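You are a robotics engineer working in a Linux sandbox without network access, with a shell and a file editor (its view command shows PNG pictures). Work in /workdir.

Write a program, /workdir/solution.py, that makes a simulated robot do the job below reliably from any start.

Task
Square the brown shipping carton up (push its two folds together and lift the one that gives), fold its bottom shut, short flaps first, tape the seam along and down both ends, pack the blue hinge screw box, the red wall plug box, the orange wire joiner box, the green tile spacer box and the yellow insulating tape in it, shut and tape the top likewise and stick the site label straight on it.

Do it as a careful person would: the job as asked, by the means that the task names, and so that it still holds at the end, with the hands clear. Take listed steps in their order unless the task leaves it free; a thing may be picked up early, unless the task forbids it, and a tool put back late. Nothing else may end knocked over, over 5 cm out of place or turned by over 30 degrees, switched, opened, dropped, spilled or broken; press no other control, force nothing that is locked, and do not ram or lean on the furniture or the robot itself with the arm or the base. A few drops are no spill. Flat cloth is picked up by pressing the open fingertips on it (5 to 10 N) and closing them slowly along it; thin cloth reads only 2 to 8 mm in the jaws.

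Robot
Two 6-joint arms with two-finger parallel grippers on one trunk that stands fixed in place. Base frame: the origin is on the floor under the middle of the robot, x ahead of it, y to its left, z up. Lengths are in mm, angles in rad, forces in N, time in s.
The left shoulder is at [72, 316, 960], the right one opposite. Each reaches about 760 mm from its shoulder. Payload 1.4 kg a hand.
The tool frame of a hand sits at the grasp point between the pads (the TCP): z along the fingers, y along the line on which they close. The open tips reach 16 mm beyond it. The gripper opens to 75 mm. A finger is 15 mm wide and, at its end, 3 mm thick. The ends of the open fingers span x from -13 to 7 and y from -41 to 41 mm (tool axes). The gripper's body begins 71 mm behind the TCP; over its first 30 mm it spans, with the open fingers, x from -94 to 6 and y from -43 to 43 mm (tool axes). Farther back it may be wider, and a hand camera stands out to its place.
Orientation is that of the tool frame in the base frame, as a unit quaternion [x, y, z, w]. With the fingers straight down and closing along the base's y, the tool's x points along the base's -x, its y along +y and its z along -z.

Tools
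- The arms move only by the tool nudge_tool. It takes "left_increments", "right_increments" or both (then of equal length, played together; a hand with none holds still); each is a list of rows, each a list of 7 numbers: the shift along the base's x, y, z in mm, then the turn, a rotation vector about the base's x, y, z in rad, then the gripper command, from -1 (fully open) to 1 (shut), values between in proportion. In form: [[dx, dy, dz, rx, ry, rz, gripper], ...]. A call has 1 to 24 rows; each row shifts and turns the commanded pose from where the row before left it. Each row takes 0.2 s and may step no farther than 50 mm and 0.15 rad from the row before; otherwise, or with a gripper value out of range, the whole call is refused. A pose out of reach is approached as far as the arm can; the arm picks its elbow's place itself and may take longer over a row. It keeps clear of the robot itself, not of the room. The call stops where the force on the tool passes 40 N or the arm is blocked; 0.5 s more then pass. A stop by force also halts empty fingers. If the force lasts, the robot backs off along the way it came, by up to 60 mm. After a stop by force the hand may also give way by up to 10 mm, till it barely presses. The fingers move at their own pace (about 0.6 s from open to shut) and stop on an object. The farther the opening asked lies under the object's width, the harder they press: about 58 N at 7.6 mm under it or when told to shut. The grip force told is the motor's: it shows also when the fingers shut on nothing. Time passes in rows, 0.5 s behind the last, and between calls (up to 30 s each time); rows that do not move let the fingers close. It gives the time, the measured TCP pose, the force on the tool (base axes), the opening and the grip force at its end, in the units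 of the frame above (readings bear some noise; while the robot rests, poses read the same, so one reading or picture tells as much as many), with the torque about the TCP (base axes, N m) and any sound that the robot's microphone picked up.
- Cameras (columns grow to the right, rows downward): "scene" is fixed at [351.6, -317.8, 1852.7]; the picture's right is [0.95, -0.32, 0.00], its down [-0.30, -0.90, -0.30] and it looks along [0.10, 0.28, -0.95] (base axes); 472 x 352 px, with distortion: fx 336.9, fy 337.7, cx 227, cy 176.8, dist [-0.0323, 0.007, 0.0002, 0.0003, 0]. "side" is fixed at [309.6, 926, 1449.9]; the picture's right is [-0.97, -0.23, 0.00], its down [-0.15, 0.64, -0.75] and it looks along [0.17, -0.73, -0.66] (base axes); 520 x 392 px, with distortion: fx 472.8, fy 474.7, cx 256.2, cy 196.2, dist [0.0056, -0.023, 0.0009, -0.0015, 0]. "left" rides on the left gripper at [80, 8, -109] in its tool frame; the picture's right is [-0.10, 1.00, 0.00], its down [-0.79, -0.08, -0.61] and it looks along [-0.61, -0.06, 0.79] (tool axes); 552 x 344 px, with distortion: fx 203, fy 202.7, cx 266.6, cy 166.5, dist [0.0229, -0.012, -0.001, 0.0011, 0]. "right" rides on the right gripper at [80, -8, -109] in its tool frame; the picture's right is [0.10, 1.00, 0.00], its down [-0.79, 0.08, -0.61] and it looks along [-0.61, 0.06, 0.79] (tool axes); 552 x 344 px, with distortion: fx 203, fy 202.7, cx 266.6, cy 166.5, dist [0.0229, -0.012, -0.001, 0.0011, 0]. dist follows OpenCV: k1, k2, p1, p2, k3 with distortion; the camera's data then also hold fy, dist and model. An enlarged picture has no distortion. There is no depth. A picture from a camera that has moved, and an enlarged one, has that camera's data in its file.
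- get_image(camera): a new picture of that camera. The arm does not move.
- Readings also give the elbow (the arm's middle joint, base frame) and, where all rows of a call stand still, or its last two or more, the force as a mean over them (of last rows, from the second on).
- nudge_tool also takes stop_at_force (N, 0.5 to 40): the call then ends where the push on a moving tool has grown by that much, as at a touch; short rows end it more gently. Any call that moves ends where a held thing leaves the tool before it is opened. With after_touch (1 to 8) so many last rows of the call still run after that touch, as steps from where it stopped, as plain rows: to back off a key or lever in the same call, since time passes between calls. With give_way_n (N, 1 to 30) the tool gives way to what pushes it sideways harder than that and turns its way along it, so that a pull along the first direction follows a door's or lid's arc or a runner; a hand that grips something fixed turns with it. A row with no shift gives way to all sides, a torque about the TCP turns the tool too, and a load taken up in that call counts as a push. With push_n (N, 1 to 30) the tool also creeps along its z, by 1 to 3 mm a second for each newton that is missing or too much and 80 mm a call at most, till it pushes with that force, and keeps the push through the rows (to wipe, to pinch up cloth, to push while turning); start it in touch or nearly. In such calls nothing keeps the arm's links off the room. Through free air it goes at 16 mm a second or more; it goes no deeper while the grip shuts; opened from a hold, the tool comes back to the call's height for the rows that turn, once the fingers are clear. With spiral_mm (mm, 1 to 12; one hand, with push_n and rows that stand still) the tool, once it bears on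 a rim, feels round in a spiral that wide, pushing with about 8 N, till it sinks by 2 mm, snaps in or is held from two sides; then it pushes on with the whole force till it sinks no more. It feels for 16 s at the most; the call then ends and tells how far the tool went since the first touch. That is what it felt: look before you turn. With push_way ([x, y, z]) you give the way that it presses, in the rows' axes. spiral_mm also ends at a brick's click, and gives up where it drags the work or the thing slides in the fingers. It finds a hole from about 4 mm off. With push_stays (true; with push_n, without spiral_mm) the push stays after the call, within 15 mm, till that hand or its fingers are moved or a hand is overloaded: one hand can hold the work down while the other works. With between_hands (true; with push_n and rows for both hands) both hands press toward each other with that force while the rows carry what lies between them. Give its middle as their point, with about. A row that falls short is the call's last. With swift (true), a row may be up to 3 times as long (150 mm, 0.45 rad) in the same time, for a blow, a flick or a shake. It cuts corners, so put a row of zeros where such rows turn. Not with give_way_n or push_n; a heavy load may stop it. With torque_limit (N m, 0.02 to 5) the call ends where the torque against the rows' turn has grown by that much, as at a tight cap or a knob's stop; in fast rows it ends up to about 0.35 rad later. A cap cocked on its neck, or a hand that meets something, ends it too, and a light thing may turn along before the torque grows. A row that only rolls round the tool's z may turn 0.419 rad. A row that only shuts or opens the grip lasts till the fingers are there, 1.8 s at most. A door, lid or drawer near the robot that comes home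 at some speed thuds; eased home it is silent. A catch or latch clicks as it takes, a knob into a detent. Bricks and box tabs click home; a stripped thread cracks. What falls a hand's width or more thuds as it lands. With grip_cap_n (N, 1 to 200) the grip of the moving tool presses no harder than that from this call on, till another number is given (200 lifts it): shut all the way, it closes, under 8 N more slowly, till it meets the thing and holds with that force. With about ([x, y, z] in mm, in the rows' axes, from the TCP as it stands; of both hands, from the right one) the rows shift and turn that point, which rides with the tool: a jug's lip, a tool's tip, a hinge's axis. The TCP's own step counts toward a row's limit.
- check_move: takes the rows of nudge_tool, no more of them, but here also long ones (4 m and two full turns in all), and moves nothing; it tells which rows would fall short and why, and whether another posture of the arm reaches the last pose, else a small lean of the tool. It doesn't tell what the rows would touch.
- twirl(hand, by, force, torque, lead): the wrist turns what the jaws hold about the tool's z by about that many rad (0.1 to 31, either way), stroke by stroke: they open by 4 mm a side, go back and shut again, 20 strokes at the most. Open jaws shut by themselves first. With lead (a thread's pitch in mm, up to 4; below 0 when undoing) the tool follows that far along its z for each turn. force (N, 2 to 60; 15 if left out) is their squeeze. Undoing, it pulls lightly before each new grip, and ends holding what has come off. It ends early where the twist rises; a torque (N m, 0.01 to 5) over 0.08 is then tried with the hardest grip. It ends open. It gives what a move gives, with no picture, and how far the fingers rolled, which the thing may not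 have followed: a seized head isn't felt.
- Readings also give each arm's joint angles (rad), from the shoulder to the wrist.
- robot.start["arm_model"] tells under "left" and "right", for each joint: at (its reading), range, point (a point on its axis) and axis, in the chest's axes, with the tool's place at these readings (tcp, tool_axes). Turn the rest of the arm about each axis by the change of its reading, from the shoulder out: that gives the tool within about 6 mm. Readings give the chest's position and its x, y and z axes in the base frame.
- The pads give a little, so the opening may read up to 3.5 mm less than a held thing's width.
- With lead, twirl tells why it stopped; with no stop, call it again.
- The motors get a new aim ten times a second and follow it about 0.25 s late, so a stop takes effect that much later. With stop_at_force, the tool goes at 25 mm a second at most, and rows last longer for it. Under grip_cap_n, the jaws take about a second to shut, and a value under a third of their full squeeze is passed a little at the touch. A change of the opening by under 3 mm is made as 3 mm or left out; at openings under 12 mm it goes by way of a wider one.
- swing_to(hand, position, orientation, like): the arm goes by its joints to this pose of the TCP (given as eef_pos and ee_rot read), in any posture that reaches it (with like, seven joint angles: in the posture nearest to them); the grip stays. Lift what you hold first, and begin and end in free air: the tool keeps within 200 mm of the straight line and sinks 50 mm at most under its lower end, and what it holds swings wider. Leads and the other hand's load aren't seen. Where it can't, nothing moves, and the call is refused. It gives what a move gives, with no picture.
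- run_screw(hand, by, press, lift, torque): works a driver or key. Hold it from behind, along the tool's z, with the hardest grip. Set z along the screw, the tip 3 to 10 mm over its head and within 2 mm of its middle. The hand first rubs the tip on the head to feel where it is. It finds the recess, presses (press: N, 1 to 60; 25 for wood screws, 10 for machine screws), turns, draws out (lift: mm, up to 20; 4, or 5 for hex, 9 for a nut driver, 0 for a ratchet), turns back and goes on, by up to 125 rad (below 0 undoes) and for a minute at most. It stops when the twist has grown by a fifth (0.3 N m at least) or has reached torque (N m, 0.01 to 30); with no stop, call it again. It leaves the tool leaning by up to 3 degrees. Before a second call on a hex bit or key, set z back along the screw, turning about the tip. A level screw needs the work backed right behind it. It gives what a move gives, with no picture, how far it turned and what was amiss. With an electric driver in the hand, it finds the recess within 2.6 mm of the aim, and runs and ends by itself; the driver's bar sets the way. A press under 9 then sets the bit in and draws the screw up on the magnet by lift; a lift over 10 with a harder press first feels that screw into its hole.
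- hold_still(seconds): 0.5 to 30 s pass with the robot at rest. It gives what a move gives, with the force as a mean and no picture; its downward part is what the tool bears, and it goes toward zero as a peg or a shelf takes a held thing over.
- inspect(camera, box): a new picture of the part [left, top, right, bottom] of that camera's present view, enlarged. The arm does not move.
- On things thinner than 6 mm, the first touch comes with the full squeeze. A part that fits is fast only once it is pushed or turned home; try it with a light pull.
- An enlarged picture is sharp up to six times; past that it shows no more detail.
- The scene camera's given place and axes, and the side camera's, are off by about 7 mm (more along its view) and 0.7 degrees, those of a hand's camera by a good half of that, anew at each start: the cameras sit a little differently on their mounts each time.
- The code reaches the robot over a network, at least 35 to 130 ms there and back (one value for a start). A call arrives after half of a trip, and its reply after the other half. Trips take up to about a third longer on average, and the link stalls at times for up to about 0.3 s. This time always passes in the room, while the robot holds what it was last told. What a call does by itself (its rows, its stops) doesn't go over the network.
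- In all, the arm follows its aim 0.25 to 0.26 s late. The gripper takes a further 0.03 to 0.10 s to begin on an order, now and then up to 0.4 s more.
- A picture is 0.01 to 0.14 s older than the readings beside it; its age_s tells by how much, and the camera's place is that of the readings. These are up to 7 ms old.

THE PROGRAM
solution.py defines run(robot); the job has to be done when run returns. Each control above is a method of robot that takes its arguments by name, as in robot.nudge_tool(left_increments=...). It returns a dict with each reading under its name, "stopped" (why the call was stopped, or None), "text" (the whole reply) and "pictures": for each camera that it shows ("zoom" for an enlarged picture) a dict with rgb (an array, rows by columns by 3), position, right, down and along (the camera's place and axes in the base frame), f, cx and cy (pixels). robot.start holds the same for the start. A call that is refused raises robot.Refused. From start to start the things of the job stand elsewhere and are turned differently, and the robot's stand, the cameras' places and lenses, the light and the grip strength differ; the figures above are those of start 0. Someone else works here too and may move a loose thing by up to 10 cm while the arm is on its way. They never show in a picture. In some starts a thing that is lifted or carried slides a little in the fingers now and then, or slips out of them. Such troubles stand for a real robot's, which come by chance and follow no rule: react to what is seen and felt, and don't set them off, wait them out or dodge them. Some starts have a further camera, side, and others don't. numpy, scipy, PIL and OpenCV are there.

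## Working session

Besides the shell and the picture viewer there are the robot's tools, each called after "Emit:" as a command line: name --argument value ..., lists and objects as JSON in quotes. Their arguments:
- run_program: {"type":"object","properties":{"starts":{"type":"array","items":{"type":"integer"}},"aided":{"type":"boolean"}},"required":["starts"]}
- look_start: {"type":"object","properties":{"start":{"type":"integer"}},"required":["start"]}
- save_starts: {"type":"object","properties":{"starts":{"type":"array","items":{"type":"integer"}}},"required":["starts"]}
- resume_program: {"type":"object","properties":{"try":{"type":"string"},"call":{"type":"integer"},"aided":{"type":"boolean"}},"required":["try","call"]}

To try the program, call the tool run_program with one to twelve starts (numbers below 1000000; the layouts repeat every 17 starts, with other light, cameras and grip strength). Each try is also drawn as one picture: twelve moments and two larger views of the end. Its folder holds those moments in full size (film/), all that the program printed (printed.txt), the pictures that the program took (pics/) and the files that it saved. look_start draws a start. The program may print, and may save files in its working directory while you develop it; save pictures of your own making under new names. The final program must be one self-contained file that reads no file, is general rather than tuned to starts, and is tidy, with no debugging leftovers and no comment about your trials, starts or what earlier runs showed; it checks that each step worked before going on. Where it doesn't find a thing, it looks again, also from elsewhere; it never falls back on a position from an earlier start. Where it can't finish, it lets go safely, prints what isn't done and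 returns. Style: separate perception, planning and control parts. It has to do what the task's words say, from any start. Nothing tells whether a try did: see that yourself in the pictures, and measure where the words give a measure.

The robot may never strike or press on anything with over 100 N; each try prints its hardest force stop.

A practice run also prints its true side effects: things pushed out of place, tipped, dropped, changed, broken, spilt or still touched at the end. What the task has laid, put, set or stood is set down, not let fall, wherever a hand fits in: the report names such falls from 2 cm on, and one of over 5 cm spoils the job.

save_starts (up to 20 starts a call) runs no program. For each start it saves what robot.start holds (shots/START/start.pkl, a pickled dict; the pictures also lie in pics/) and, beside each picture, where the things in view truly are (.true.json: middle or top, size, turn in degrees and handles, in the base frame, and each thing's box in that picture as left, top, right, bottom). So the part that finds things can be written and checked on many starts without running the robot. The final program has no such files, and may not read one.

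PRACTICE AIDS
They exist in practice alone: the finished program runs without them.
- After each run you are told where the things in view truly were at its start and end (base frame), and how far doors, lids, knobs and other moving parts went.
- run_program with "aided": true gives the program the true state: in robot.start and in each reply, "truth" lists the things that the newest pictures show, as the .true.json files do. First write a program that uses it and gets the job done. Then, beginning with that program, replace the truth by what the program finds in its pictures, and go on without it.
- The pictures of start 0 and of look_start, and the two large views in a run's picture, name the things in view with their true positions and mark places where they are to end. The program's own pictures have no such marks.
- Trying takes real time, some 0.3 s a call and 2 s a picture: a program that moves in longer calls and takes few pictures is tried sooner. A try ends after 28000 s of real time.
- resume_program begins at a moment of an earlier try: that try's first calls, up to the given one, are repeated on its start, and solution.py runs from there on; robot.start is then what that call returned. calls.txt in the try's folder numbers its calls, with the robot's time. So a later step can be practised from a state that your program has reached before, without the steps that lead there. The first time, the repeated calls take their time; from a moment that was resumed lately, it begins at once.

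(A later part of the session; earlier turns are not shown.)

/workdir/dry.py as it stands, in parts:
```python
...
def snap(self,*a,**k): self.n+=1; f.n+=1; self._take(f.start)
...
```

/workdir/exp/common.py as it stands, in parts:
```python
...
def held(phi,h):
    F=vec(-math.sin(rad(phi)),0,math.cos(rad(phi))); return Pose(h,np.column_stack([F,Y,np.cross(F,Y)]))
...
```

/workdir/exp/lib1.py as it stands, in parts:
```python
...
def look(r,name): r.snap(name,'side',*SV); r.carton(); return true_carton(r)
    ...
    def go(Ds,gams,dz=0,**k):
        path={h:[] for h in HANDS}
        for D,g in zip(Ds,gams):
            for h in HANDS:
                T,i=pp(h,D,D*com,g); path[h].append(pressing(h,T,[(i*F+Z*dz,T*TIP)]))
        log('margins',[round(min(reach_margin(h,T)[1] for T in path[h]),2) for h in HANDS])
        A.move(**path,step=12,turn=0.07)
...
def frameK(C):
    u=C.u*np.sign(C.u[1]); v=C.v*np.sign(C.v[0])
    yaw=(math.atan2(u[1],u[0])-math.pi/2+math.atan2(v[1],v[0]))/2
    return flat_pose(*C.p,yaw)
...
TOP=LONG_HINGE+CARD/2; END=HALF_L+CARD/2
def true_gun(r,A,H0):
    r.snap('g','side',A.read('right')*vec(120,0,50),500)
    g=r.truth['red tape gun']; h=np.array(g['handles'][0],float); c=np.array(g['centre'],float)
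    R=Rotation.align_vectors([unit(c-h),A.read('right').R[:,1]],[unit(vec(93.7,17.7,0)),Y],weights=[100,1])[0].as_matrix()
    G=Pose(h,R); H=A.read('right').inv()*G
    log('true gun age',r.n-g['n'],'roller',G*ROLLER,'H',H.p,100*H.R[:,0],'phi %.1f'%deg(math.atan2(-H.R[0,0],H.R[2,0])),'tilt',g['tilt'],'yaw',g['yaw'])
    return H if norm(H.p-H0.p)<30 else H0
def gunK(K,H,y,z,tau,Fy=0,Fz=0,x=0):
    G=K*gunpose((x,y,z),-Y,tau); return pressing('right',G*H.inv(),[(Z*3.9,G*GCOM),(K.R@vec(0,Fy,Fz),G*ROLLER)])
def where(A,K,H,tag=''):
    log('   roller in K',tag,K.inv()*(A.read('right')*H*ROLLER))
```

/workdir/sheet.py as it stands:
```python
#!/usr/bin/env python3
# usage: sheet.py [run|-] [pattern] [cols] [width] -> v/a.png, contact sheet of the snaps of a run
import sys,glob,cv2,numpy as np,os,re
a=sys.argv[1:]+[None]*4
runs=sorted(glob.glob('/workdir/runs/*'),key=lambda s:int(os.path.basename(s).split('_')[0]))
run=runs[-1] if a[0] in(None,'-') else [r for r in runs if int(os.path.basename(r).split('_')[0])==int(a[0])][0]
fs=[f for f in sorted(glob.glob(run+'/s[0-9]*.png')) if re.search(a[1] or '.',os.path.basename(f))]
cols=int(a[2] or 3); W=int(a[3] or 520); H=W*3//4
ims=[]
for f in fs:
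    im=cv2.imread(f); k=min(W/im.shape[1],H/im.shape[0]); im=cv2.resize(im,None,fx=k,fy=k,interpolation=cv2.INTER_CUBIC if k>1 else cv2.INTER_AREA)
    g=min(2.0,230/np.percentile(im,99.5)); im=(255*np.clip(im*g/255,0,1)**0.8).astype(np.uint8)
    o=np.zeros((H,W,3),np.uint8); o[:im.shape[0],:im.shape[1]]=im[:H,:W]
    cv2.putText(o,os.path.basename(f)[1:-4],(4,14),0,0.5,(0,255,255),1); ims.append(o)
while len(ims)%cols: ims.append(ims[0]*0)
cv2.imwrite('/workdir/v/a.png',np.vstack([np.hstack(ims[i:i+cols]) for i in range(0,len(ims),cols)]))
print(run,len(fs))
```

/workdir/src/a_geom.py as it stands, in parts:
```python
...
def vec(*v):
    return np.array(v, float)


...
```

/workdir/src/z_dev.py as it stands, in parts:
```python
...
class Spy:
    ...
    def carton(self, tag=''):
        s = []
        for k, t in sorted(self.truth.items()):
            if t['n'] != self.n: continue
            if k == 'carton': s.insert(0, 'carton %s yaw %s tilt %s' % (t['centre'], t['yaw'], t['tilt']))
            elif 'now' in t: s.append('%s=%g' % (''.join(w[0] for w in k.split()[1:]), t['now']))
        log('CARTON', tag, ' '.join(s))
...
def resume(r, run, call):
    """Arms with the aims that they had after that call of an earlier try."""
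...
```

```bash
cd /workdir; cat src/a_geom.py src/b_arms.py src/c_camera.py src/z_dev.py mk.sh
```

```text
import functools
import math
import re
import numpy as np
import cv2
from scipy.optimize import least_squares
from scipy.spatial.distance import cdist
from scipy.spatial.transform import Rotation

# ======================================================================================
# Geometry
# ======================================================================================
X, Y, Z = np.eye(3)
rad, deg = math.radians, math.degrees


def vec(*v):
    return np.array(v, float)


def unit(v):
    v = np.asarray(v, float)
    return v / max(np.linalg.norm(v), 1e-12)


def norm(v):
    return float(np.linalg.norm(v))


def wrap(a, period=2 * math.pi):
    return (a + period / 2) % period - period / 2


def rot(axis, angle):
    return cv2.Rodrigues(unit(axis) * angle)[0]


def exp_rot(rv):
    return cv2.Rodrigues(np.array(rv, float))[0]


def log_rot(R):
    return Rotation.from_matrix(R).as_rotvec()


class Pose:
    """A rigid frame: position p (mm) and axes R (columns)."""

    def __init__(self, p=(0, 0, 0), R=None):
        self.p = np.array(p, float)
        self.R = np.eye(3) if R is None else np.array(R, float)

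    def __mul__(self, other):
        if isinstance(other, Pose):
            return Pose(self.p + self.R @ other.p, self.R @ other.R)
        return np.asarray(other, float) @ self.R.T + self.p

    def inv(self):
        return Pose(-self.R.T @ self.p, self.R.T)

    def moved(self, d):
        return Pose(self.p + d, self.R)

    def turned(self, R, about):
        return Pose(about + R @ (self.p - about), R @ self.R)

    def blend(self, other, t):
        return Pose(self.p + t * (other.p - self.p), exp_rot(t * log_rot(other.R @ self.R.T)) @ self.R)

    def angle_to(self, other):
        return norm(log_rot(other.R @ self.R.T))

    @property
    def yaw(self):
        return math.atan2(self.R[1, 0], self.R[0, 0])


def flat_pose(x, y, z, yaw):
    return Pose((x, y, z), rot(Z, yaw))


def tool_axes(along, camera_side):
    """Tool axes with the fingers pointing `along` and the hand camera toward `camera_side`."""
    z = unit(along)
    x = unit(np.asarray(camera_side, float) - z * np.dot(camera_side, z))
    return np.column_stack([x, np.cross(z, x), z])


# ======================================================================================
# Arm kinematics (six joints: yaw, three pitches, wrist yaw, roll)
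# ======================================================================================
SIDE = {'left': 1.0, 'right': -1.0}
HANDS = ('left', 'right')
JOINT_LOW = vec(-2.58309, -1.53589, 0.03491, -1.53589, 0.03491, -2.05949)
JOINT_HIGH = vec(3.01942, 2.05949, 3.05433, 1.53589, 3.10669, 2.05949)
UPPER_ARM, FOREARM, FOREARM_BEND = 264.0, math.hypot(245, 60), math.atan2(60, 245)
WRIST_LINK, TCP_FROM_WRIST = 74.0, vec(44.0, 0, 166.3)
TOOL_AT_ZERO = np.array([[0., 0, 1], [0, 1, 0], [-1, 0, 0]])


def arm_base(hand):
    return vec(60, 300 * SIDE[hand], 960)


def arm_frames(hand, q):
    """Shoulder, elbow, wrist-pitch and wrist-centre points, and the tool pose, at joints q."""
    s = SIDE[hand]
    R = rot(Z, -s * q[0])
    shoulder = arm_base(hand) + R @ vec(20, 0, 0)
    R = R @ rot(Y, q[1])
    elbow = shoulder + R @ vec(0, 0, UPPER_ARM)
    R = R @ rot(Y, q[2] - math.pi / 2)
    pitch = elbow + R @ vec(245, 0, 60)
    R = R @ rot(Y, q[3])
    wrist = pitch + R @ vec(WRIST_LINK, 0, 0)
    R = R @ rot(Z, s * (q[4] - math.pi / 2)) @ rot(X, -s * q[5]) @ TOOL_AT_ZERO
    return shoulder, elbow, pitch, wrist, Pose(wrist + R @ TCP_FROM_WRIST, R)


def solve_arm(hand, pose):
    """Joint angles for a tool pose, and the margin to the nearest joint end (negative: out of reach)."""
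    s = SIDE[hand]
    w = pose.p - pose.R @ TCP_FROM_WRIST - arm_base(hand)
    yaw = math.atan2(w[1], w[0])
    cy, sy = math.cos(yaw), math.sin(yaw)
    M = np.array([[cy, sy, 0], [-sy, cy, 0], [0, 0, 1]]) @ pose.R @ TOOL_AT_ZERO.T
    swing = math.asin(max(-1.0, min(1.0, M[1, 0])))
    pitch = math.atan2(-M[2, 0], M[0, 0])
    roll = math.atan2(-M[1, 2], M[1, 1])
    r = math.hypot(w[0], w[1]) - 20 - WRIST_LINK * math.cos(pitch)
    h = w[2] + WRIST_LINK * math.sin(pitch)
    c = (r * r + h * h - UPPER_ARM ** 2 - FOREARM ** 2) / (2 * UPPER_ARM * FOREARM)
    bend = math.acos(max(-1.0, min(1.0, c)))
    shoulder = math.atan2(r, h) - math.atan2(FOREARM * math.sin(bend), UPPER_ARM + FOREARM * math.cos(bend))
    elbow = bend + FOREARM_BEND
    q = vec(-s * yaw, shoulder, elbow, wrap(pitch - shoulder - elbow + math.pi / 2), math.pi / 2 + s * swing, -s * roll)
    margin = min(np.min(q - JOINT_LOW), np.min(JOINT_HIGH - q), bend - 0.12 if c < 1 else -0.12 - (c - 1))
    return q, float(margin)


JOINT_STIFFNESS = vec(80, 80, 80, 10, 10, 10)  # N m / rad


def joint_axes(hand, q):
    """A point on each joint's axis, and the axis."""
    s = SIDE[hand]
    shoulder, elbow, pitch, wrist, tool = arm_frames(hand, q)
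    base = rot(Z, -s * q[0])
    across = base @ Y
    swing = s * (base @ rot(Y, q[1] + q[2] + q[3] - math.pi / 2) @ Z)
    points = np.array([arm_base(hand), shoulder, elbow, pitch, wrist, wrist])
    return points, np.array([-s * Z, across, across, across, swing, -s * tool.R[:, 2]])


def point_jacobian(hand, q, point):
    """Motion of a point on the tool (m) for each joint (rad), 3 x 6."""
    points, axes = joint_axes(hand, q)
    return np.cross(axes, point - points).T / 1000


def pressing(hand, pose, loads):
    """The aim that makes the soft arm rest at `pose` while it exerts the (force, point) loads."""
    q = solve_arm(hand, pose)[0]
    torque = sum(point_jacobian(hand, q, point).T @ np.asarray(force, float) for force, point in loads)
    return arm_frames(hand, q + torque / JOINT_STIFFNESS)[4]


# ======================================================================================
# Control: moving the arms
# ======================================================================================
OPEN, SHUT = -1.0, 1.0


def opening(mm):
    """Gripper command for an opening in mm."""
    return float(np.clip(1 - 2 * mm / 75.0, -1, 1))


class Arms:
    """Keeps track of the commanded poses and turns paths of poses into calls of nudge_tool."""

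    def __init__(self, robot):
        self.robot = robot
        self.reply = robot.start
        self.aim = {h: self.read(h) for h in HANDS}
        self.grip = {h: opening(self.width(h)) for h in HANDS}

    def read(self, hand):
        r = self.reply
        return Pose(r[hand + '_eef_pos'], Rotation.from_quat(r[hand + '_ee_rot']).as_matrix())

    def width(self, hand):
        return self.reply[hand + '_grip_width']

    def force(self, hand):
        return np.array(self.reply.get(hand + '_mean force', self.reply[hand + '_wrist_force']), float)

    def joints(self, hand):
        return np.delete(np.array(self.reply[hand + '_joint angles'], float), 2)

    def rest(self, seconds=0.5):
        self.reply = self.robot.hold_still(seconds=seconds)

    def play(self, paths, grips=None, loose=False, **options):
        """Play one pose per row for each hand in `paths`; returns why it stopped, or None.

        With `loose`, the fingers only guide a thing, so that losing touch with it ends nothing.
        """
        count, first = len(next(iter(paths.values()))), 0
        while first < count:
            rows, last = {}, min(first + 24, count)
            for hand, path in paths.items():
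                rows[hand + '_increments'] = []
                for i in range(first, last):
                    if grips and hand in grips:
                        self.grip[hand] = grips[hand][i]
                    shift, turn = path[i].p - self.aim[hand].p, log_rot(path[i].R @ self.aim[hand].R.T)
                    shift, turn = shift * min(1, 49.9 / max(norm(shift), 1)), turn * min(1, 0.149 / max(norm(turn), 0.1))
                    rows[hand + '_increments'].append([round(float(v), 5) for v in (*shift, *turn, self.grip[hand])])
                    self.aim[hand] = Pose(self.aim[hand].p + shift, exp_rot(turn) @ self.aim[hand].R)
            self.reply = self.robot.nudge_tool(**rows, **options)
            why = self.reply['stopped']
            short = [h for h in paths if h + ' hand out of reach' in self.reply['text']]
            for hand in paths if why else short:
                self.aim[hand] = self.read(hand)
            if why and loose and 'left the tool' in why:
                last = min(first + int(re.search(r'in row (\d+)', self.reply['text']).group(1)), count - 1)
                loose = last > first
            elif why or short:
                return why or 'fell short'
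            first = last
        return None

    def move(self, left=None, right=None, step=30.0, turn=0.13, **options):
        """Go through poses on straight lines; with both hands, their poses are reached together."""
        goals = {h: g if isinstance(g, list) else [g] for h, g in (('left', left), ('right', right)) if g is not None}
        legs = max(len(g) for g in goals.values())
        paths = {h: [] for h in goals}
        at = {h: self.aim[h] for h in goals}
        for k in range(legs):
            to = {h: g[min(k, len(g) - 1)] for h, g in goals.items()}
            n = max(max(norm(to[h].p - at[h].p) / step, at[h].angle_to(to[h]) / turn) for h in goals)
            n = max(1, math.ceil(n - 1e-6))
            for h in goals:
                paths[h] += [at[h].blend(to[h], (i + 1) / n) for i in range(n)]
            at = to
        return self.play(paths, **options)

    def go(self, hand, goal, **options):
        return self.move(**{hand: goal}, **options)

    def set_grip(self, rows=1, cap=None, loose=False, **grips):
        options = {'loose': loose} if cap is None else {'loose': loose, 'grip_cap_n': cap}
        return self.play({h: [self.aim[h]] * rows for h in grips}, {h: [g] * rows for h, g in grips.items()}, **options)


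# ======================================================================================
# Perception: cameras
# ======================================================================================
TABLE_Z = 740.0


class View:
    """A picture with the pinhole camera that took it."""

    def __init__(self, picture):
        self.rgb = np.ascontiguousarray(picture['rgb'])
        axes = np.column_stack([picture['right'], picture['down'], picture['along']])
        self.pose = Pose(picture['position'], Rotation.from_matrix(axes).as_matrix())
        self.K = np.array([[picture['f'], 0, picture['cx']], [0, picture.get('fy', picture['f']), picture['cy']], [0, 0, 1.]])
        self.dist = np.array(picture.get('dist', np.zeros(5)), float)
        self.size = self.rgb.shape[1::-1]

    def project(self, points):
        c = self.pose.inv() * np.asarray(points, float)
        depth = np.maximum(c[..., 2], 1e-3)
        x, y = np.clip(c[..., 0] / depth, -9, 9), np.clip(c[..., 1] / depth, -9, 9)
        k1, k2, p1, p2 = self.dist[:4]
        r2 = np.minimum(x * x + y * y, 2.8)
        g = 1 + k1 * r2 + k2 * r2 * r2
        u = x * g + 2 * p1 * x * y + p2 * (r2 + 2 * x * x)
        v = y * g + p1 * (r2 + 2 * y * y) + 2 * p2 * x * y
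        return np.stack([self.K[0, 0] * u + self.K[0, 2], self.K[1, 1] * v + self.K[1, 2]], -1)

    def normalised(self, pixels):
        pixels = np.asarray(pixels, float)
        return cv2.undistortPoints(pixels.reshape(-1, 1, 2), self.K, self.dist).reshape(pixels.shape)

    def rays(self, pixels):
        n = self.normalised(pixels)
        return np.concatenate([n, np.ones(n.shape[:-1] + (1,))], -1) @ self.pose.R.T

    def on_level(self, pixels, z):
        d = self.rays(pixels)
        return self.pose.p + d * ((z - self.pose.p[2]) / d[..., 2])[..., None]

    def inside(self, pixels, margin=0):
        return np.all((pixels >= margin) & (pixels <= np.array(self.size) - 1 - margin), -1)

    def sample(self, points, image=None):
        """Colours at a 2-D array of points in space."""
        uv = self.project(points).astype(np.float32)
        return cv2.remap(self.rgb if image is None else image, uv[..., 0], uv[..., 1], cv2.INTER_LINEAR)


# ---- development helpers (never part of the final program) ----
import json, pickle, traceback
np.set_printoptions(precision=1, suppress=True, linewidth=200)
_LOG = open('log.txt', 'w')
def log(*a):
    print(*a, file=_LOG); _LOG.flush()

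class Spy:
    """Wraps the robot, logging each call and keeping the newest truth."""
    def __init__(self, robot):
        self._r = robot; self.start = robot.start; self.Refused = robot.Refused
        self.n = 0; self.truth = {}; self.shots = 0; self.last = robot.start; self.hist = []; self.cams = dict(robot.start.get('pictures', {}))
        self._take(robot.start)
    def _take(self, r):
        for t in r.get('truth', []):
            self.truth[t['name'].replace('brown shipping ', '')] = dict(t, n=self.n)
    def __getattr__(self, name):
        f = getattr(self._r, name)
        def call(**kw):
            r = f(**kw); self.n += 1; self._take(r)
            self.hist.append((self.n, name, kw, {k: v for k, v in r.items() if k != 'pictures'}))
            if 'left_eef_pos' in r:
                self.last = r
                extra = [l for l in r['text'].split('\n') if not l.startswith(('left_', 'right_', 'chest', 'time_s')) and 'joints allow' not in l]
                s = ''
                for h in ('left', 'right'):
                    s += ' %s %s F%s w%.1f' % (h[0].upper(), np.array(r[h + '_eef_pos']), np.array(r.get(h + '_mean force', r[h + '_wrist_force'])), r[h + '_grip_width'])
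                log('  #%d t%.0f %s%s' % (self.n, r['time_s'], name[:5], s), *extra)
            return r
        return call
    def cam(self, name):
        if name not in self.cams: self.cams[name] = self.get_image(camera=name)['pictures'][name]
        return self.cams[name]
    def dump(self):
        pickle.dump(self.hist, open('hist.pkl', 'wb'))
    def carton(self, tag=''):
        s = []
        for k, t in sorted(self.truth.items()):
            if t['n'] != self.n: continue
            if k == 'carton': s.insert(0, 'carton %s yaw %s tilt %s' % (t['centre'], t['yaw'], t['tilt']))
            elif 'now' in t: s.append('%s=%g' % (''.join(w[0] for w in k.split()[1:]), t['now']))
        log('CARTON', tag, ' '.join(s))
    def snap(self, name, cam='scene', at=None, size=500):
        """Picture of a camera; with `at`, enlarged round that point to show `size` mm."""
        if at is None:
            p = self.get_image(camera=cam)['pictures'][cam]
        else:
            c = self.cam(cam); h, w = c['rgb'].shape[:2]
            d = np.array(at, float) - c['position']; z = d @ c['along']
            u = c['cx'] + c['f'] * (d @ c['right']) / z; v = c['cy'] + c['f'] * (d @ c['down']) / z
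            a = min(c['f'] * size / z / 2, w / 2 - 1); b = a * h / w
            u = np.clip(u, a, w - a); v = np.clip(v, b, h - b)
            p = self.inspect(camera=cam, box=[int(u - a), int(v - b), int(u + a), int(v + b)])['pictures']['zoom']
        self.shots += 1
        cv2.imwrite('s%03d_%s_%s.png' % (self.shots, name, cam), p['rgb'][..., ::-1])
        pickle.dump((p, {k: v for k, v in self.last.items() if k != 'pictures'}, dict(self.truth)), open('s%03d_%s_%s.pkl' % (self.shots, name, cam), 'wb'))
        return p

def dev_run(robot, body):
    spy = Spy(robot)
    try:
        body(spy)
    except Exception:
        log(traceback.format_exc()); print(traceback.format_exc().splitlines()[-1])
    spy.dump()

def resume(r, run, call):
    """Arms with the aims that they had after that call of an earlier try."""
    import glob
    A = Arms(r)
    H = pickle.load(open(glob.glob('/workdir/runs/%03d_*/hist.pkl' % run)[0], 'rb'))
    base = H[0][1] if H[0][0] == 0 else None
    if base is None:
        st = pickle.load(open('/workdir/shots/8/start.pkl', 'rb'))
        base = ({h: (np.array(st[h + '_eef_pos']), Rotation.from_quat(st[h + '_ee_rot']).as_matrix()) for h in HANDS}, {h: -1 for h in HANDS})
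    aim = {h: Pose(*base[0][h]) for h in HANDS}; grip = dict(base[1])
    for e in H:
        if e[0] == 0 or e[0] > call: continue
        n, name, kw, rep = e
        for h in HANDS:
            rows = kw.get(h + '_increments', []) if name == 'nudge_tool' else []
            for row in rows:
                aim[h] = Pose(aim[h].p + row[:3], exp_rot(row[3:6]) @ aim[h].R); grip[h] = row[6]
            if rows and (rep['stopped'] or h + ' hand out of reach' in rep['text']):
                aim[h] = Pose(rep[h + '_eef_pos'], Rotation.from_quat(rep[h + '_ee_rot']).as_matrix())
    A.aim, A.grip = aim, grip
    r.hist = [e for e in H if e[0] <= call]; r.n = call
    return A

def fresh(r):
    A = Arms(r)
    r.hist.append((0, ({h: (A.aim[h].p, A.aim[h].R) for h in HANDS}, dict(A.grip))))
    return A
#!/bin/bash
# usage: mk.sh exp/file.py  -> solution.py = library + dev helpers + experiment
cd /workdir; cat src/[a-y]_*.py src/z_dev.py exp/common.py exp/lib1.py "$1" > solution.py
printf '\n\ndef run(robot):\n    dev_run(robot, body)\n' >> solution.py
python3 -m py_compile solution.py
```

```bash
cd /workdir; ./lg 46 | cut -c1-260 | tail -90; ls runs | tail -14
```

```text
CARTON carton [350.0, -22.0, 876.0] yaw -89.0 tilt 90 bbf=90.3 bw=92.2 fbf=87.4 lbf=90 ltf=-0 lw=87.8 rbf=90
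TRUE carton shear -2 [436.6 -23.9 876.1] x [0.4 100. 0.2] z [-0.3 0.2 -100. ] n 8 res 1.8
true gun age 0 roller [433. -60.6 948.9] H [34. -5.7 24. ] [94.6 -8.5 31.4] phi -71.7 tilt 90 yaw 90.0
 #206 t301 nudge L [466.1 66.4 958. ] F[0. 0.5 13. ] w58.7 R [422.5 -253.4 1201.1] F[1.8 0.4 -1.6] w21.8
 roller in K over [-3.6 -104.4 77.4]
 #207 t302 nudge L [466.1 66.4 958. ] F[-1.3 0.2 12.7] w58.7 R [422.8 -252.8 1188.8] F[1.8 1.1 0.2] w21.8
 roller in K F0.5 [0.6 -102.5 65.9]
CARTON carton [350.0, -22.0, 876.0] yaw -89.0 tilt 90 bbf=90.3 bw=92.2 fbf=87.5 lbf=90 ltf=-0 lw=87.8 rbf=90
 #209 t303 nudge L [466.1 66.4 958. ] F[-0.3 -0.8 12.4] w58.9 R [421.7 -252.3 1187.8] F[0.7 -0.3 -2.2] w21.8
 roller in K F1.5 [-0.7 -101.5 65.1]
CARTON carton [350.0, -22.0, 876.0] yaw -89.0 tilt 90 bbf=90.3 bw=92.2 fbf=87.5 lbf=90 ltf=-0 lw=87.8 rbf=90
 #211 t304 nudge L [466.1 66.4 958. ] F[-0.7 1.8 12.3] w58.9 R [421.9 -253.2 1186.7] F[0.3 0.4 0.1] w21.8
 roller in K F2.5 [-1.1 -102.6 63.9]
CARTON carton [350.0, -22.0, 876.0] yaw -89.0 tilt 90 bbf=90.3 bw=92.2 fbf=87.9 lbf=90 ltf=-0 lw=87.8 rbf=90
 #213 t305 nudge L [466.1 66.4 958. ] F[-0.3 0.8 12.1] w58.9 R [421.3 -253.2 1183.7] F[0.1 0.5 -0.6] w21.8
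 roller in K F3.5 [-4.3 -103.5 60.3]
CARTON carton [350.0, -22.0, 876.0] yaw -89.0 tilt 90 bbf=90.3 bw=92.2 fbf=90.1 lbf=90 ltf=-0 lw=87.8 rbf=90
 #215 t306 nudge L [466.1 66.4 958. ] F[-0.3 -0.6 12.9] w58.9 R [421. -253.7 1182.8] F[-1.2 -0.1 -2.2] w21.8 heard: rip
 roller in K F5 [-3.6 -104.6 59.2]
CARTON carton [350.0, -22.0, 876.0] yaw -89.0 tilt 90 bbf=90.3 bw=92.2 fbf=90.2 lbf=90 ltf=-0 lw=87.8 rbf=90
 #217 t308 nudge L [466.1 66.4 958. ] F[-0.4 0.1 12.6] w58.7 R [421.7 -252.7 1206.8] F[-0.3 -0.3 -4.8] w21.8
 roller in K up [-2. -100.5 84.8]
 #218 t310 nudge L [466.2 66.4 958. ] F[-0.7 0.3 12.9] w58.7 R [437.2 -173.5 1225.9] F[-1.4 -0.9 -7.5] w21.8
 roller in K over [11.7 -65. 85.5]
 #219 t312 nudge L [466.2 66.4 958. ] F[1.1 0.2 11.9] w58.9 R [435. -174.8 1203.8] F[-0.3 -0.6 3.1] w21.8 heard: rip
 roller in K x14 [9.7 -71.1 62. ]
CARTON carton [350.0, -22.0, 876.0] yaw -89.0 tilt 90 bbf=90.3 bw=92.2 fbf=90.2 lbf=90 ltf=-0 lw=87.8 rbf=90
 #221 t315 nudge L [466.2 66.4 958. ] F[-0.9 -0.2 12.7] w58.9 R [436.5 -174.4 1227.6] F[-0.8 -0.5 -7.3] w21.8
 roller in K up [12.7 -67.8 86.7]
 #222 t316 nudge L [466.2 66.4 958. ] F[-0.9 0. 12.5] w58.9 R [446.5 -145.7 1223.5] F[-0.8 -0.6 -5.4] w21.8
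 roller in K over [19.3 -40.1 82.2]
 #223 t318 nudge L [466.2 66.4 958. ] F[-0.4 -0.3 13.3] w58.9 R [447.1 -146. 1204.4] F[-1.3 -0.8 0.7] w21.8 heard: rip
 roller in K x26 [21.2 -42.3 62.5]
CARTON carton [350.0, -22.0, 876.0] yaw -89.0 tilt 90 bbf=90.3 bw=92.2 fbf=90.2 lbf=90 ltf=-0 lw=87.8 rbf=90
 #225 t320 nudge L [466.3 66.4 958. ] F[-0.6 -0.7 12.3] w58.9 R [448.3 -145.5 1226.5] F[-1. -0.5 -5.8] w21.8
 roller in K up [24.3 -38.5 85.7]
 #226 t322 nudge L [466.3 66.4 958. ] F[0.6 -0.4 12.1] w58.9 R [409.8 -112.5 1227.7] F[0.6 0.9 -3.4] w21.8
 roller in K over [-15.3 -6.6 86.6]
 #227 t324 nudge L [466.3 66.4 958. ] F[-0.2 -0.4 13.2] w58.9 R [405.9 -115.3 1204.7] F[0.1 -0.3 1.2] w21.8
 roller in K x-14 [-19.5 -10.9 63.2]
CARTON carton [350.0, -22.0, 876.0] yaw -89.0 tilt 90 bbf=90.3 bw=92.2 fbf=90.3 lbf=90 ltf=-0 lw=87.8 rbf=90
 #229 t326 nudge L [466.3 66.4 958. ] F[0.1 -0.7 12.8] w58.9 R [408.2 -114.3 1227.3] F[-0.8 -0.1 -5.3] w21.8
 roller in K up [-14.6 -5.8 87.1]
 #230 t331 nudge L [466.3 66.4 958. ] F[-0.7 0.1 12.7] w58.9 R [419.8 -429. 1031.2] F[-1. 0.5 -3.5] w21.8 heard: snap
 roller in K side [-1.2 -159.3 26.8]
true gun age 0 roller [440.7 -180.6 916.7] H [29.8 -5.8 24.5] [94.3 -2.4 33.3] phi -70.5 tilt 90 yaw 88.0
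 #232 t332 nudge L [466.4 66.5 958. ] F[-2. 0.4 12.6] w58.9 R [417.3 -400.9 1030.9] F[-0.6 -0.5 -5.2] w21.8
 roller in K leg0.5 [-7.3 -134.2 27.6]
 #233 t333 nudge L [466.3 66.4 958. ] F[-0.7 0.5 13.8] w58.9 R [416.9 -400.4 1030.5] F[1.3 -2.5 -4.2] w21.8
 roller in K leg1.5 [-7.8 -133.6 27.5]
 #234 t334 nudge L [466.4 66.5 958. ] F[-0.2 -0.3 12.1] w58.9 R [416.6 -399.8 1030.1] F[0. -2.6 -3.7] w21.8
 roller in K leg2.5 [-8.5 -132.9 27.3]
 #235 t335 nudge L [466.4 66.5 958. ] F[-0.6 0.2 14.2] w58.7 R [416.4 -399.7 1029.6] F[-1. -2. -3.9] w21.8
 roller in K leg3.5 [-8.8 -132.5 27.4]
 #236 t337 nudge L [466.3 66.4 958. ] F[-0.5 0.2 13.4] w58.9 R [417.8 -400.2 973.4] F[-1.9 -2. -2.5] w21.8
 roller in K down [-5.5 -133.5 -29.7]
CARTON carton [351.0, -22.0, 876.0] yaw -89.0 tilt 90 bbf=90.3 bw=92.2 fbf=90.2 lbf=90 ltf=-0 lw=87.8 rbf=90
 #238 t340 nudge L [466.4 66.5 958. ] F[-0.2 0.5 12.6] w58.9 R [418.5 -399.1 1044.7] F[0.3 -2.5 -5.7] w21.8
 roller in K upp [-6.3 -131.8 42.7]
CARTON carton [351.0, -22.0, 876.0] yaw -89.0 tilt 90 bbf=90.3 bw=92.2 fbf=90.2 lbf=90 ltf=-0 lw=87.8 rbf=90
 #240 t344 nudge L [466.4 66.6 958. ] F[-0.7 0.3 12.2] w58.9 R [419.3 -326.4 1225.8] F[-1.9 0. -6.7] w21.8
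 roller in K away [-1.5 -244.6 81.9]
CARTON carton [351.0, -22.0, 876.0] yaw -89.0 tilt 90 bbf=90.3 bw=92.2 fbf=90.2 lbf=90 ltf=-0 lw=87.8 rbf=90
 #242 t347 nudge L [474.5 64. 1046.4] F[-0.2 -0.5 -0.1] w60.0 R [420. -325.5 1225.5] F[-0.7 0.6 -4.8] w21.8
CARTON carton [349.0, -21.0, 876.0] yaw -89.0 tilt 90 bbf=90.2 bw=92.2 fbf=90.2 lbf=90 ltf=-0 lw=87.8 rbf=90
TRUE carton shear -2 [434.8 -23.5 876.1] x [0.5 100. 0.1] z [-0.4 0.1 -100. ] n 8 res 2.2
033_start8
034_start8
035_start8
036_start8
037_start8
038_start8
039_start8
040_start8
041_start8
042_start8
043_start8
044_start8
045_start8
046_start8
```

```bash
cd /workdir; ./sheet.py 46 'down|upp|away|sc_|x26|x-14' 3 1500; ls runs/046*
```

```text
/workdir/runs/046_start8 6
calls.txt
film
film.png
hist.pkl
log.txt
pics
printed.txt
s001_a_side.pkl
s001_a_side.png
s002_g_side.pkl
s002_g_side.png
s003_F0.5_side.pkl
s003_F0.5_side.png
s004_F1.5_side.pkl
s004_F1.5_side.png
s005_F2.5_side.pkl
s005_F2.5_side.png
s006_F3.5_side.pkl
s006_F3.5_side.png
s007_F5_side.pkl
s007_F5_side.png
s008_x14_side.pkl
s008_x14_side.png
s009_x26_side.pkl
s009_x26_side.png
s010_x-14_side.pkl
s010_x-14_side.png
s011_g_side.pkl
s011_g_side.png
s012_down_side.pkl
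s012_down_side.png
s013_upp_side.pkl
s013_upp_side.png
s014_away_side.pkl
s014_away_side.png
s015_free_side.pkl
s015_free_side.png
s016_sc_scene.pkl
s016_sc_scene.png
solution.py
```

View /workdir/v/a.png

```text
read_image /workdir/v/a.png failed: ret.returncode=1, ret.stderr=b'convert: the picture is 4500x2250 pixels; each side may be at most 4096\n'
```

```bash
cd /workdir; cat runs/046*/printed.txt | tail -30; python3 - <<'E'
import json
d=json.load(open('shots/8/pics/000_scene.true.json')) if 0 else None
import glob
print(glob.glob('shots/8/*'),glob.glob('shots/8/pics/*'))
import pickle
p,l,t=pickle.load(open('runs/046_start8/s016_sc_scene.pkl','rb'))
for k,v in t.items(): print(k,{a:b for a,b in v.items() if a not in('name','box')})
E
```

```text
['shots/8/start.pkl', 'shots/8/pics'] ['shots/8/pics/000_scene.png', 'shots/8/pics/000_left.json', 'shots/8/pics/000_left.png', 'shots/8/pics/000_side.true.json', 'shots/8/pics/000_scene.json', 'shots/8/pics/000_scene.true.json', 'shots/8/pics/000_right.true.json', 'shots/8/pics/000_right.png', 'shots/8/pics/000_left.true.json', 'shots/8/pics/000_side.json', 'shots/8/pics/000_right.json', 'shots/8/pics/000_side.png']
carton {'centre': [349.0, -21.0, 876.0], 'size': [240.0, 101.0, 4.0], 'yaw': -89.0, 'tilt': 90, 'foot_top_z': [826.0, 927.0], 'n': 245}
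blue hinge screw box {'centre': [334.0, 324.0, 759.0], 'size': [90.0, 52.0, 38.0], 'yaw': 128.0, 'tilt': 0, 'foot_top_z': [740.0, 778.0], 'n': 245}
carton inside {'top': [435.0, -20.0, 921.0], 'size': [228.0, 158.0], 'yaw': -89.0, 'n': 245}
red wall plug box {'centre': [337.0, 193.0, 760.0], 'size': [95.0, 55.0, 40.0], 'yaw': 35.0, 'tilt': 0, 'foot_top_z': [740.0, 780.0], 'n': 245}
orange wire joiner box {'centre': [647.0, 234.0, 758.0], 'size': [75.0, 48.0, 36.0], 'yaw': 154.0, 'tilt': 0, 'foot_top_z': [740.0, 776.0], 'n': 245}
green tile spacer box {'centre': [455.0, 246.0, 757.0], 'size': [85.0, 54.0, 34.0], 'yaw': -9.0, 'tilt': 0, 'foot_top_z': [740.0, 774.0], 'n': 245}
yellow insulating tape {'centre': [480.0, 332.0, 749.0], 'size': [56.0, 56.0, 19.0], 'yaw': 23.0, 'tilt': 0, 'foot_top_z': [740.0, 759.0], 'n': 245}
site label {'centre': [390.0, -515.0, 815.0], 'size': [76.0, 114.0, 0.0], 'yaw': -90.0, 'tilt': 0, 'foot_top_z': [814.0, 816.0], 'n': 245}
carton left bottom flap {'centre': [433.0, 55.0, 923.0], 'handles': [[459.0, 20.0, 923.0]], 'moves': 'turns', 'axis': [1.0, -0.03, 0.0], 'pivot': [434.0, 98.0, 923.0], 'now': 90.0, 'shut_open': [90.0, 0.0], 'n': 245}
carton left wall {'centre': [434.0, 98.0, 876.0], 'moves': 'turns', 'axis': [0.0, 0.0, 1.0], 'pivot': [519.0, 94.0, 876.0], 'now': 87.8, 'shut_open': [90.0, 0.0], 'n': 245}
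carton back bottom flap {'centre': [479.0, -26.0, 927.0], 'handles': [[445.0, -66.0, 927.0]], 'moves': 'turns', 'axis': [0.01, -1.0, 0.0], 'pivot': [522.0, -26.0, 927.0], 'now': 90.2, 'shut_open': [90.0, 0.0], 'n': 245}
carton front bottom flap {'centre': [392.0, -21.0, 927.0], 'handles': [[426.0, 19.0, 927.0]], 'moves': 'turns', 'axis': [-0.01, 1.0, 0.0], 'pivot': [349.0, -21.0, 927.0], 'now': 90.2, 'shut_open': [90.0, 0.0], 'n': 245}
carton back wall {'centre': [522.0, -26.0, 876.0], 'moves': 'turns', 'axis': [0.0, 0.0, 1.0], 'pivot': [521.0, -146.0, 876.0], 'now': 92.2, 'shut_open': [90.0, 0.0], 'n': 245}
red tape gun {'centre': [429.0, -271.0, 1104.0], 'size': [307.0, 125.0, 58.0], 'yaw': 93.0, 'tilt': 91, 'foot_top_z': [939.0, 1270.0], 'handles': [[430.0, -318.0, 1187.0]], 'n': 245}
carton right bottom flap {'centre': [438.0, -102.0, 923.0], 'handles': [[411.0, -67.0, 923.0]], 'moves': 'turns', 'axis': [-1.0, 0.03, 0.0], 'pivot': [436.0, -145.0, 923.0], 'now': 90.0, 'shut_open': [90.0, 0.0], 'n': 245}
carton left top flap {'centre': [434.0, 98.0, 787.0], 'handles': [[434.0, 98.0, 752.0]], 'moves': 'turns', 'axis': [-1.0, 0.03, 0.0], 'pivot': [434.0, 98.0, 830.0], 'now': -0.0, 'shut_open': [90.0, 0.0], 'n': 245}
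```

```bash
cd /workdir; ./sheet.py 46 'down|upp|away|sc_|x26|x-14' 3 640
```

```text
/workdir/runs/046_start8 6
```

View /workdir/v/a.png

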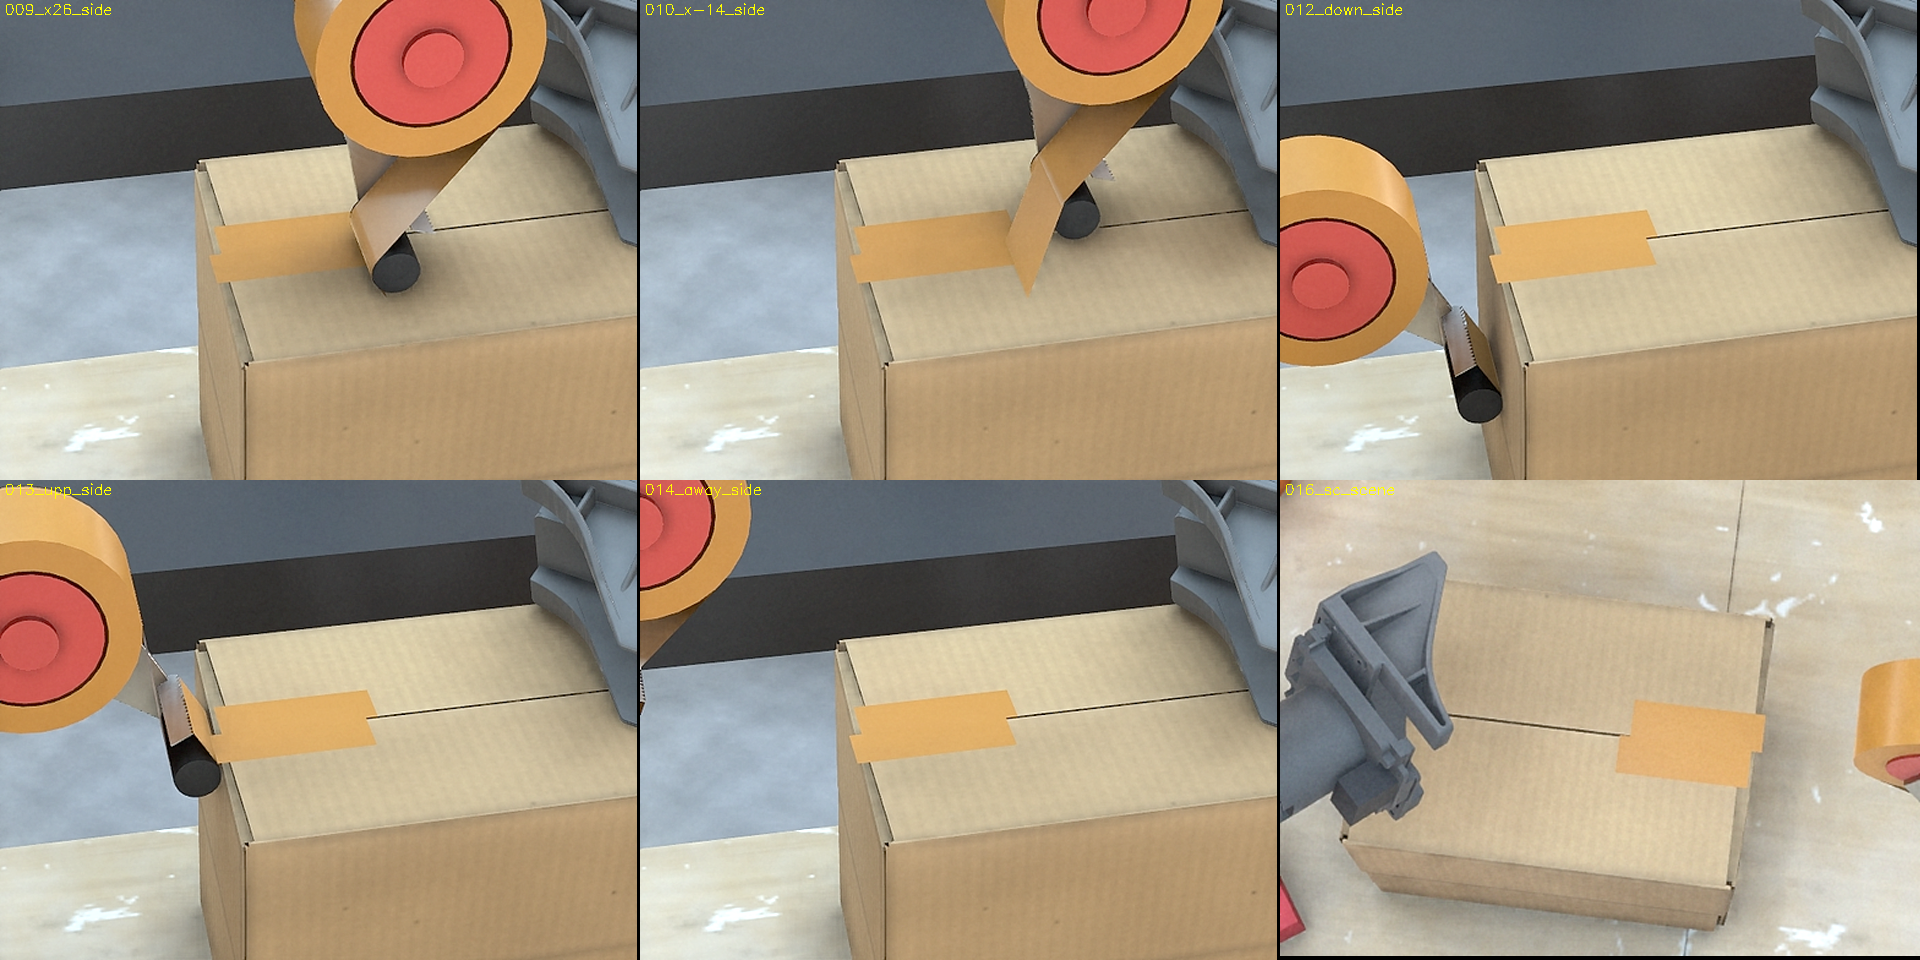

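```bash
cd /workdir; cat > exp/h2.py <<'E'
def body(r):
    A=resume(r,46,202)
    K=frameK(look(r,'a')); H=true_gun(r,A,held(-72,(36.3,-2.4,22.1)))
    def g(steps,tag,step=12,x=3,pic=False):
        A.go('right',[gunK(K,H,*s,x=x) for s in steps],step=step); where(A,K,H,tag)
        if pic: r.snap(tag,'side',K*vec(0,-70,TOP),330); r.carton()
    g([(10,TOP+30,25)],'over')
    g([(10,TOP+12,25,0,-6)],'press',pic=True)
    g([(-50,TOP+12,30,0,-6)],'roll',pic=True)
    g([(-105,TOP+12,35,0,-6)],'roll',pic=True)
    g([(-105,TOP+12,40,0,-1),(-END,TOP+14,50,0,0),(-END-14,TOP+8,58),(-END-14,TOP-14,65)],'edge',step=8,pic=True)
    for F in (2,3.5,5,6.5): g([(-END-12,TOP-14,65,F,0)],'leg%g'%F,pic=True)
    g([(-END-12,TOP-60,70,6.5,0)],'down',step=8,pic=True)
    g([(-END-20,TOP-60,70)],'off',step=8,pic=True)
    g([(-END-50,TOP-60,70)],'off50',step=8,pic=True)
    g([(-END-90,TOP-40,60)],'off90',step=8,pic=True)
    g([(-END-120,TOP+30,20)],'away',step=20,pic=True)
    r.snap('sc','scene',K*vec(0,-30,TOP),400)
E
./mk.sh exp/h2.py
```

```text
(no output)
```

Emit:
resume_program --try "046_start8" --call 202 --aided true

```text
start 8: the program ran to its end; ended at 330 s after 33 calls; force stops 0; side effects: px carton back bottom is still touched; px gun is still touched; picture: runs/047_start8/film.png
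truly, at the start (base frame, mm): brown shipping carton middle [470.0, 0.0, 742.0], turned -90.0 degrees; blue hinge screw box middle [334.0, 324.0, 759.0], turned 128.0 degrees; brown shipping carton inside top [425.0, 0.0, 828.0], turned -90.0 degrees; red wall plug box middle [338.0, 191.0, 760.0], turned 36.0 degrees; orange wire joiner box middle [647.0, 234.0, 758.0], turned 154.0 degrees; green tile spacer box middle [455.0, 246.0, 757.0], turned -9.0 degrees; yellow insulating tape middle [480.0, 332.0, 749.0], turned 23.0 degrees; site label middle [390.0, -515.0, 815.0], turned -90.0 degrees; brown shipping carton back bottom flap middle [376.0, -170.0, 752.0], turned to 0.0 degrees (shut 90.0, open 0.0); brown shipping carton front bottom flap middle [376.0, 0.0, 742.0], turned to 0.0 degrees (shut 90.0, open 0.0); brown shipping carton back wall middle [470.0, -170.0, 752.0], turned to 178.0 degrees (shut 90.0, open 0.0); brown shipping carton left bottom flap middle [380.0, 35.0, 749.0], turned to 0.0 degrees (shut 90.0, open 0.0); brown shipping carton left wall middle [470.0, 35.0, 749.0], turned to 2.0 degrees (shut 90.0, open 0.0); brown shipping carton back top flap middle [564.0, -170.0, 752.0], turned to 0.0 degrees (shut 90.0, open 0.0); brown shipping carton right top flap middle [560.0, -205.0, 745.0], turned to -0.0 degrees (shut 90.0, open 0.0); brown shipping carton left top flap middle [560.0, 35.0, 749.0], turned to 0.0 degrees (shut 90.0, open 0.0)
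truly, at the end (base frame, mm): brown shipping carton middle [350.0, -22.0, 876.0], turned -89.0 degrees; blue hinge screw box middle [334.0, 324.0, 759.0], turned 128.0 degrees; brown shipping carton inside top [437.0, -21.0, 921.0], turned -89.0 degrees; red wall plug box middle [337.0, 193.0, 760.0], turned 35.0 degrees; orange wire joiner box middle [647.0, 234.0, 758.0], turned 154.0 degrees; green tile spacer box middle [455.0, 246.0, 757.0], turned -9.0 degrees; yellow insulating tape middle [480.0, 332.0, 749.0], turned 23.0 degrees; site label middle [390.0, -515.0, 815.0], turned -90.0 degrees; brown shipping carton left bottom flap middle [435.0, 55.0, 923.0], turned to 90.0 degrees (shut 90.0, open 0.0); brown shipping carton left wall middle [436.0, 98.0, 876.0], turned to 87.8 degrees (shut 90.0, open 0.0); brown shipping carton back bottom flap middle [481.0, -27.0, 927.0], turned to 90.3 degrees (shut 90.0, open 0.0); brown shipping carton front bottom flap middle [394.0, -21.0, 927.0], turned to 90.2 degrees (shut 90.0, open 0.0); brown shipping carton back wall middle [524.0, -26.0, 876.0], turned to 92.2 degrees (shut 90.0, open 0.0); red tape gun middle [435.0, -269.0, 1111.0], turned 89.0 degrees; brown shipping carton right bottom flap middle [440.0, -103.0, 923.0], turned to 90.0 degrees (shut 90.0, open 0.0); brown shipping carton left top flap middle [436.0, 98.0, 786.0], turned to -0.0 degrees (shut 90.0, open 0.0)
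truly, parts that move: brown shipping carton back bottom flap turns from 90 (shut) to 0 (open) degrees: 0 at the start, 0 to 90.3 on the way, 90.3 at the end; brown shipping carton front bottom flap turns from 90 (shut) to 0 (open) degrees: 0 at the start, 0 to 90.3 on the way, 90.2 at the end; brown shipping carton back wall turns from 90 (shut) to 0 (open) degrees: 178 at the start, 92.2 to 178 on the way, 92.2 at the end; brown shipping carton left bottom flap turns from 90 (shut) to 0 (open) degrees: 0 at the start, 0 to 90 on the way, 90 at the end; brown shipping carton left wall turns from 90 (shut) to 0 (open) degrees: 2 at the start, 2 to 87.8 on the way, 87.8 at the end; brown shipping carton back top flap turns from 90 (shut) to 0 (open) degrees: 0 at the start, 0 to 0 on the way, 0 at the end; brown shipping carton right top flap turns from 90 (shut) to 0 (open) degrees: -0 at the start, -0 to -0 on the way, -0 at the end; brown shipping carton left top flap turns from 90 (shut) to 0 (open) degrees: 0 at the start, 0 to 0 on the way, -0 at the end
```

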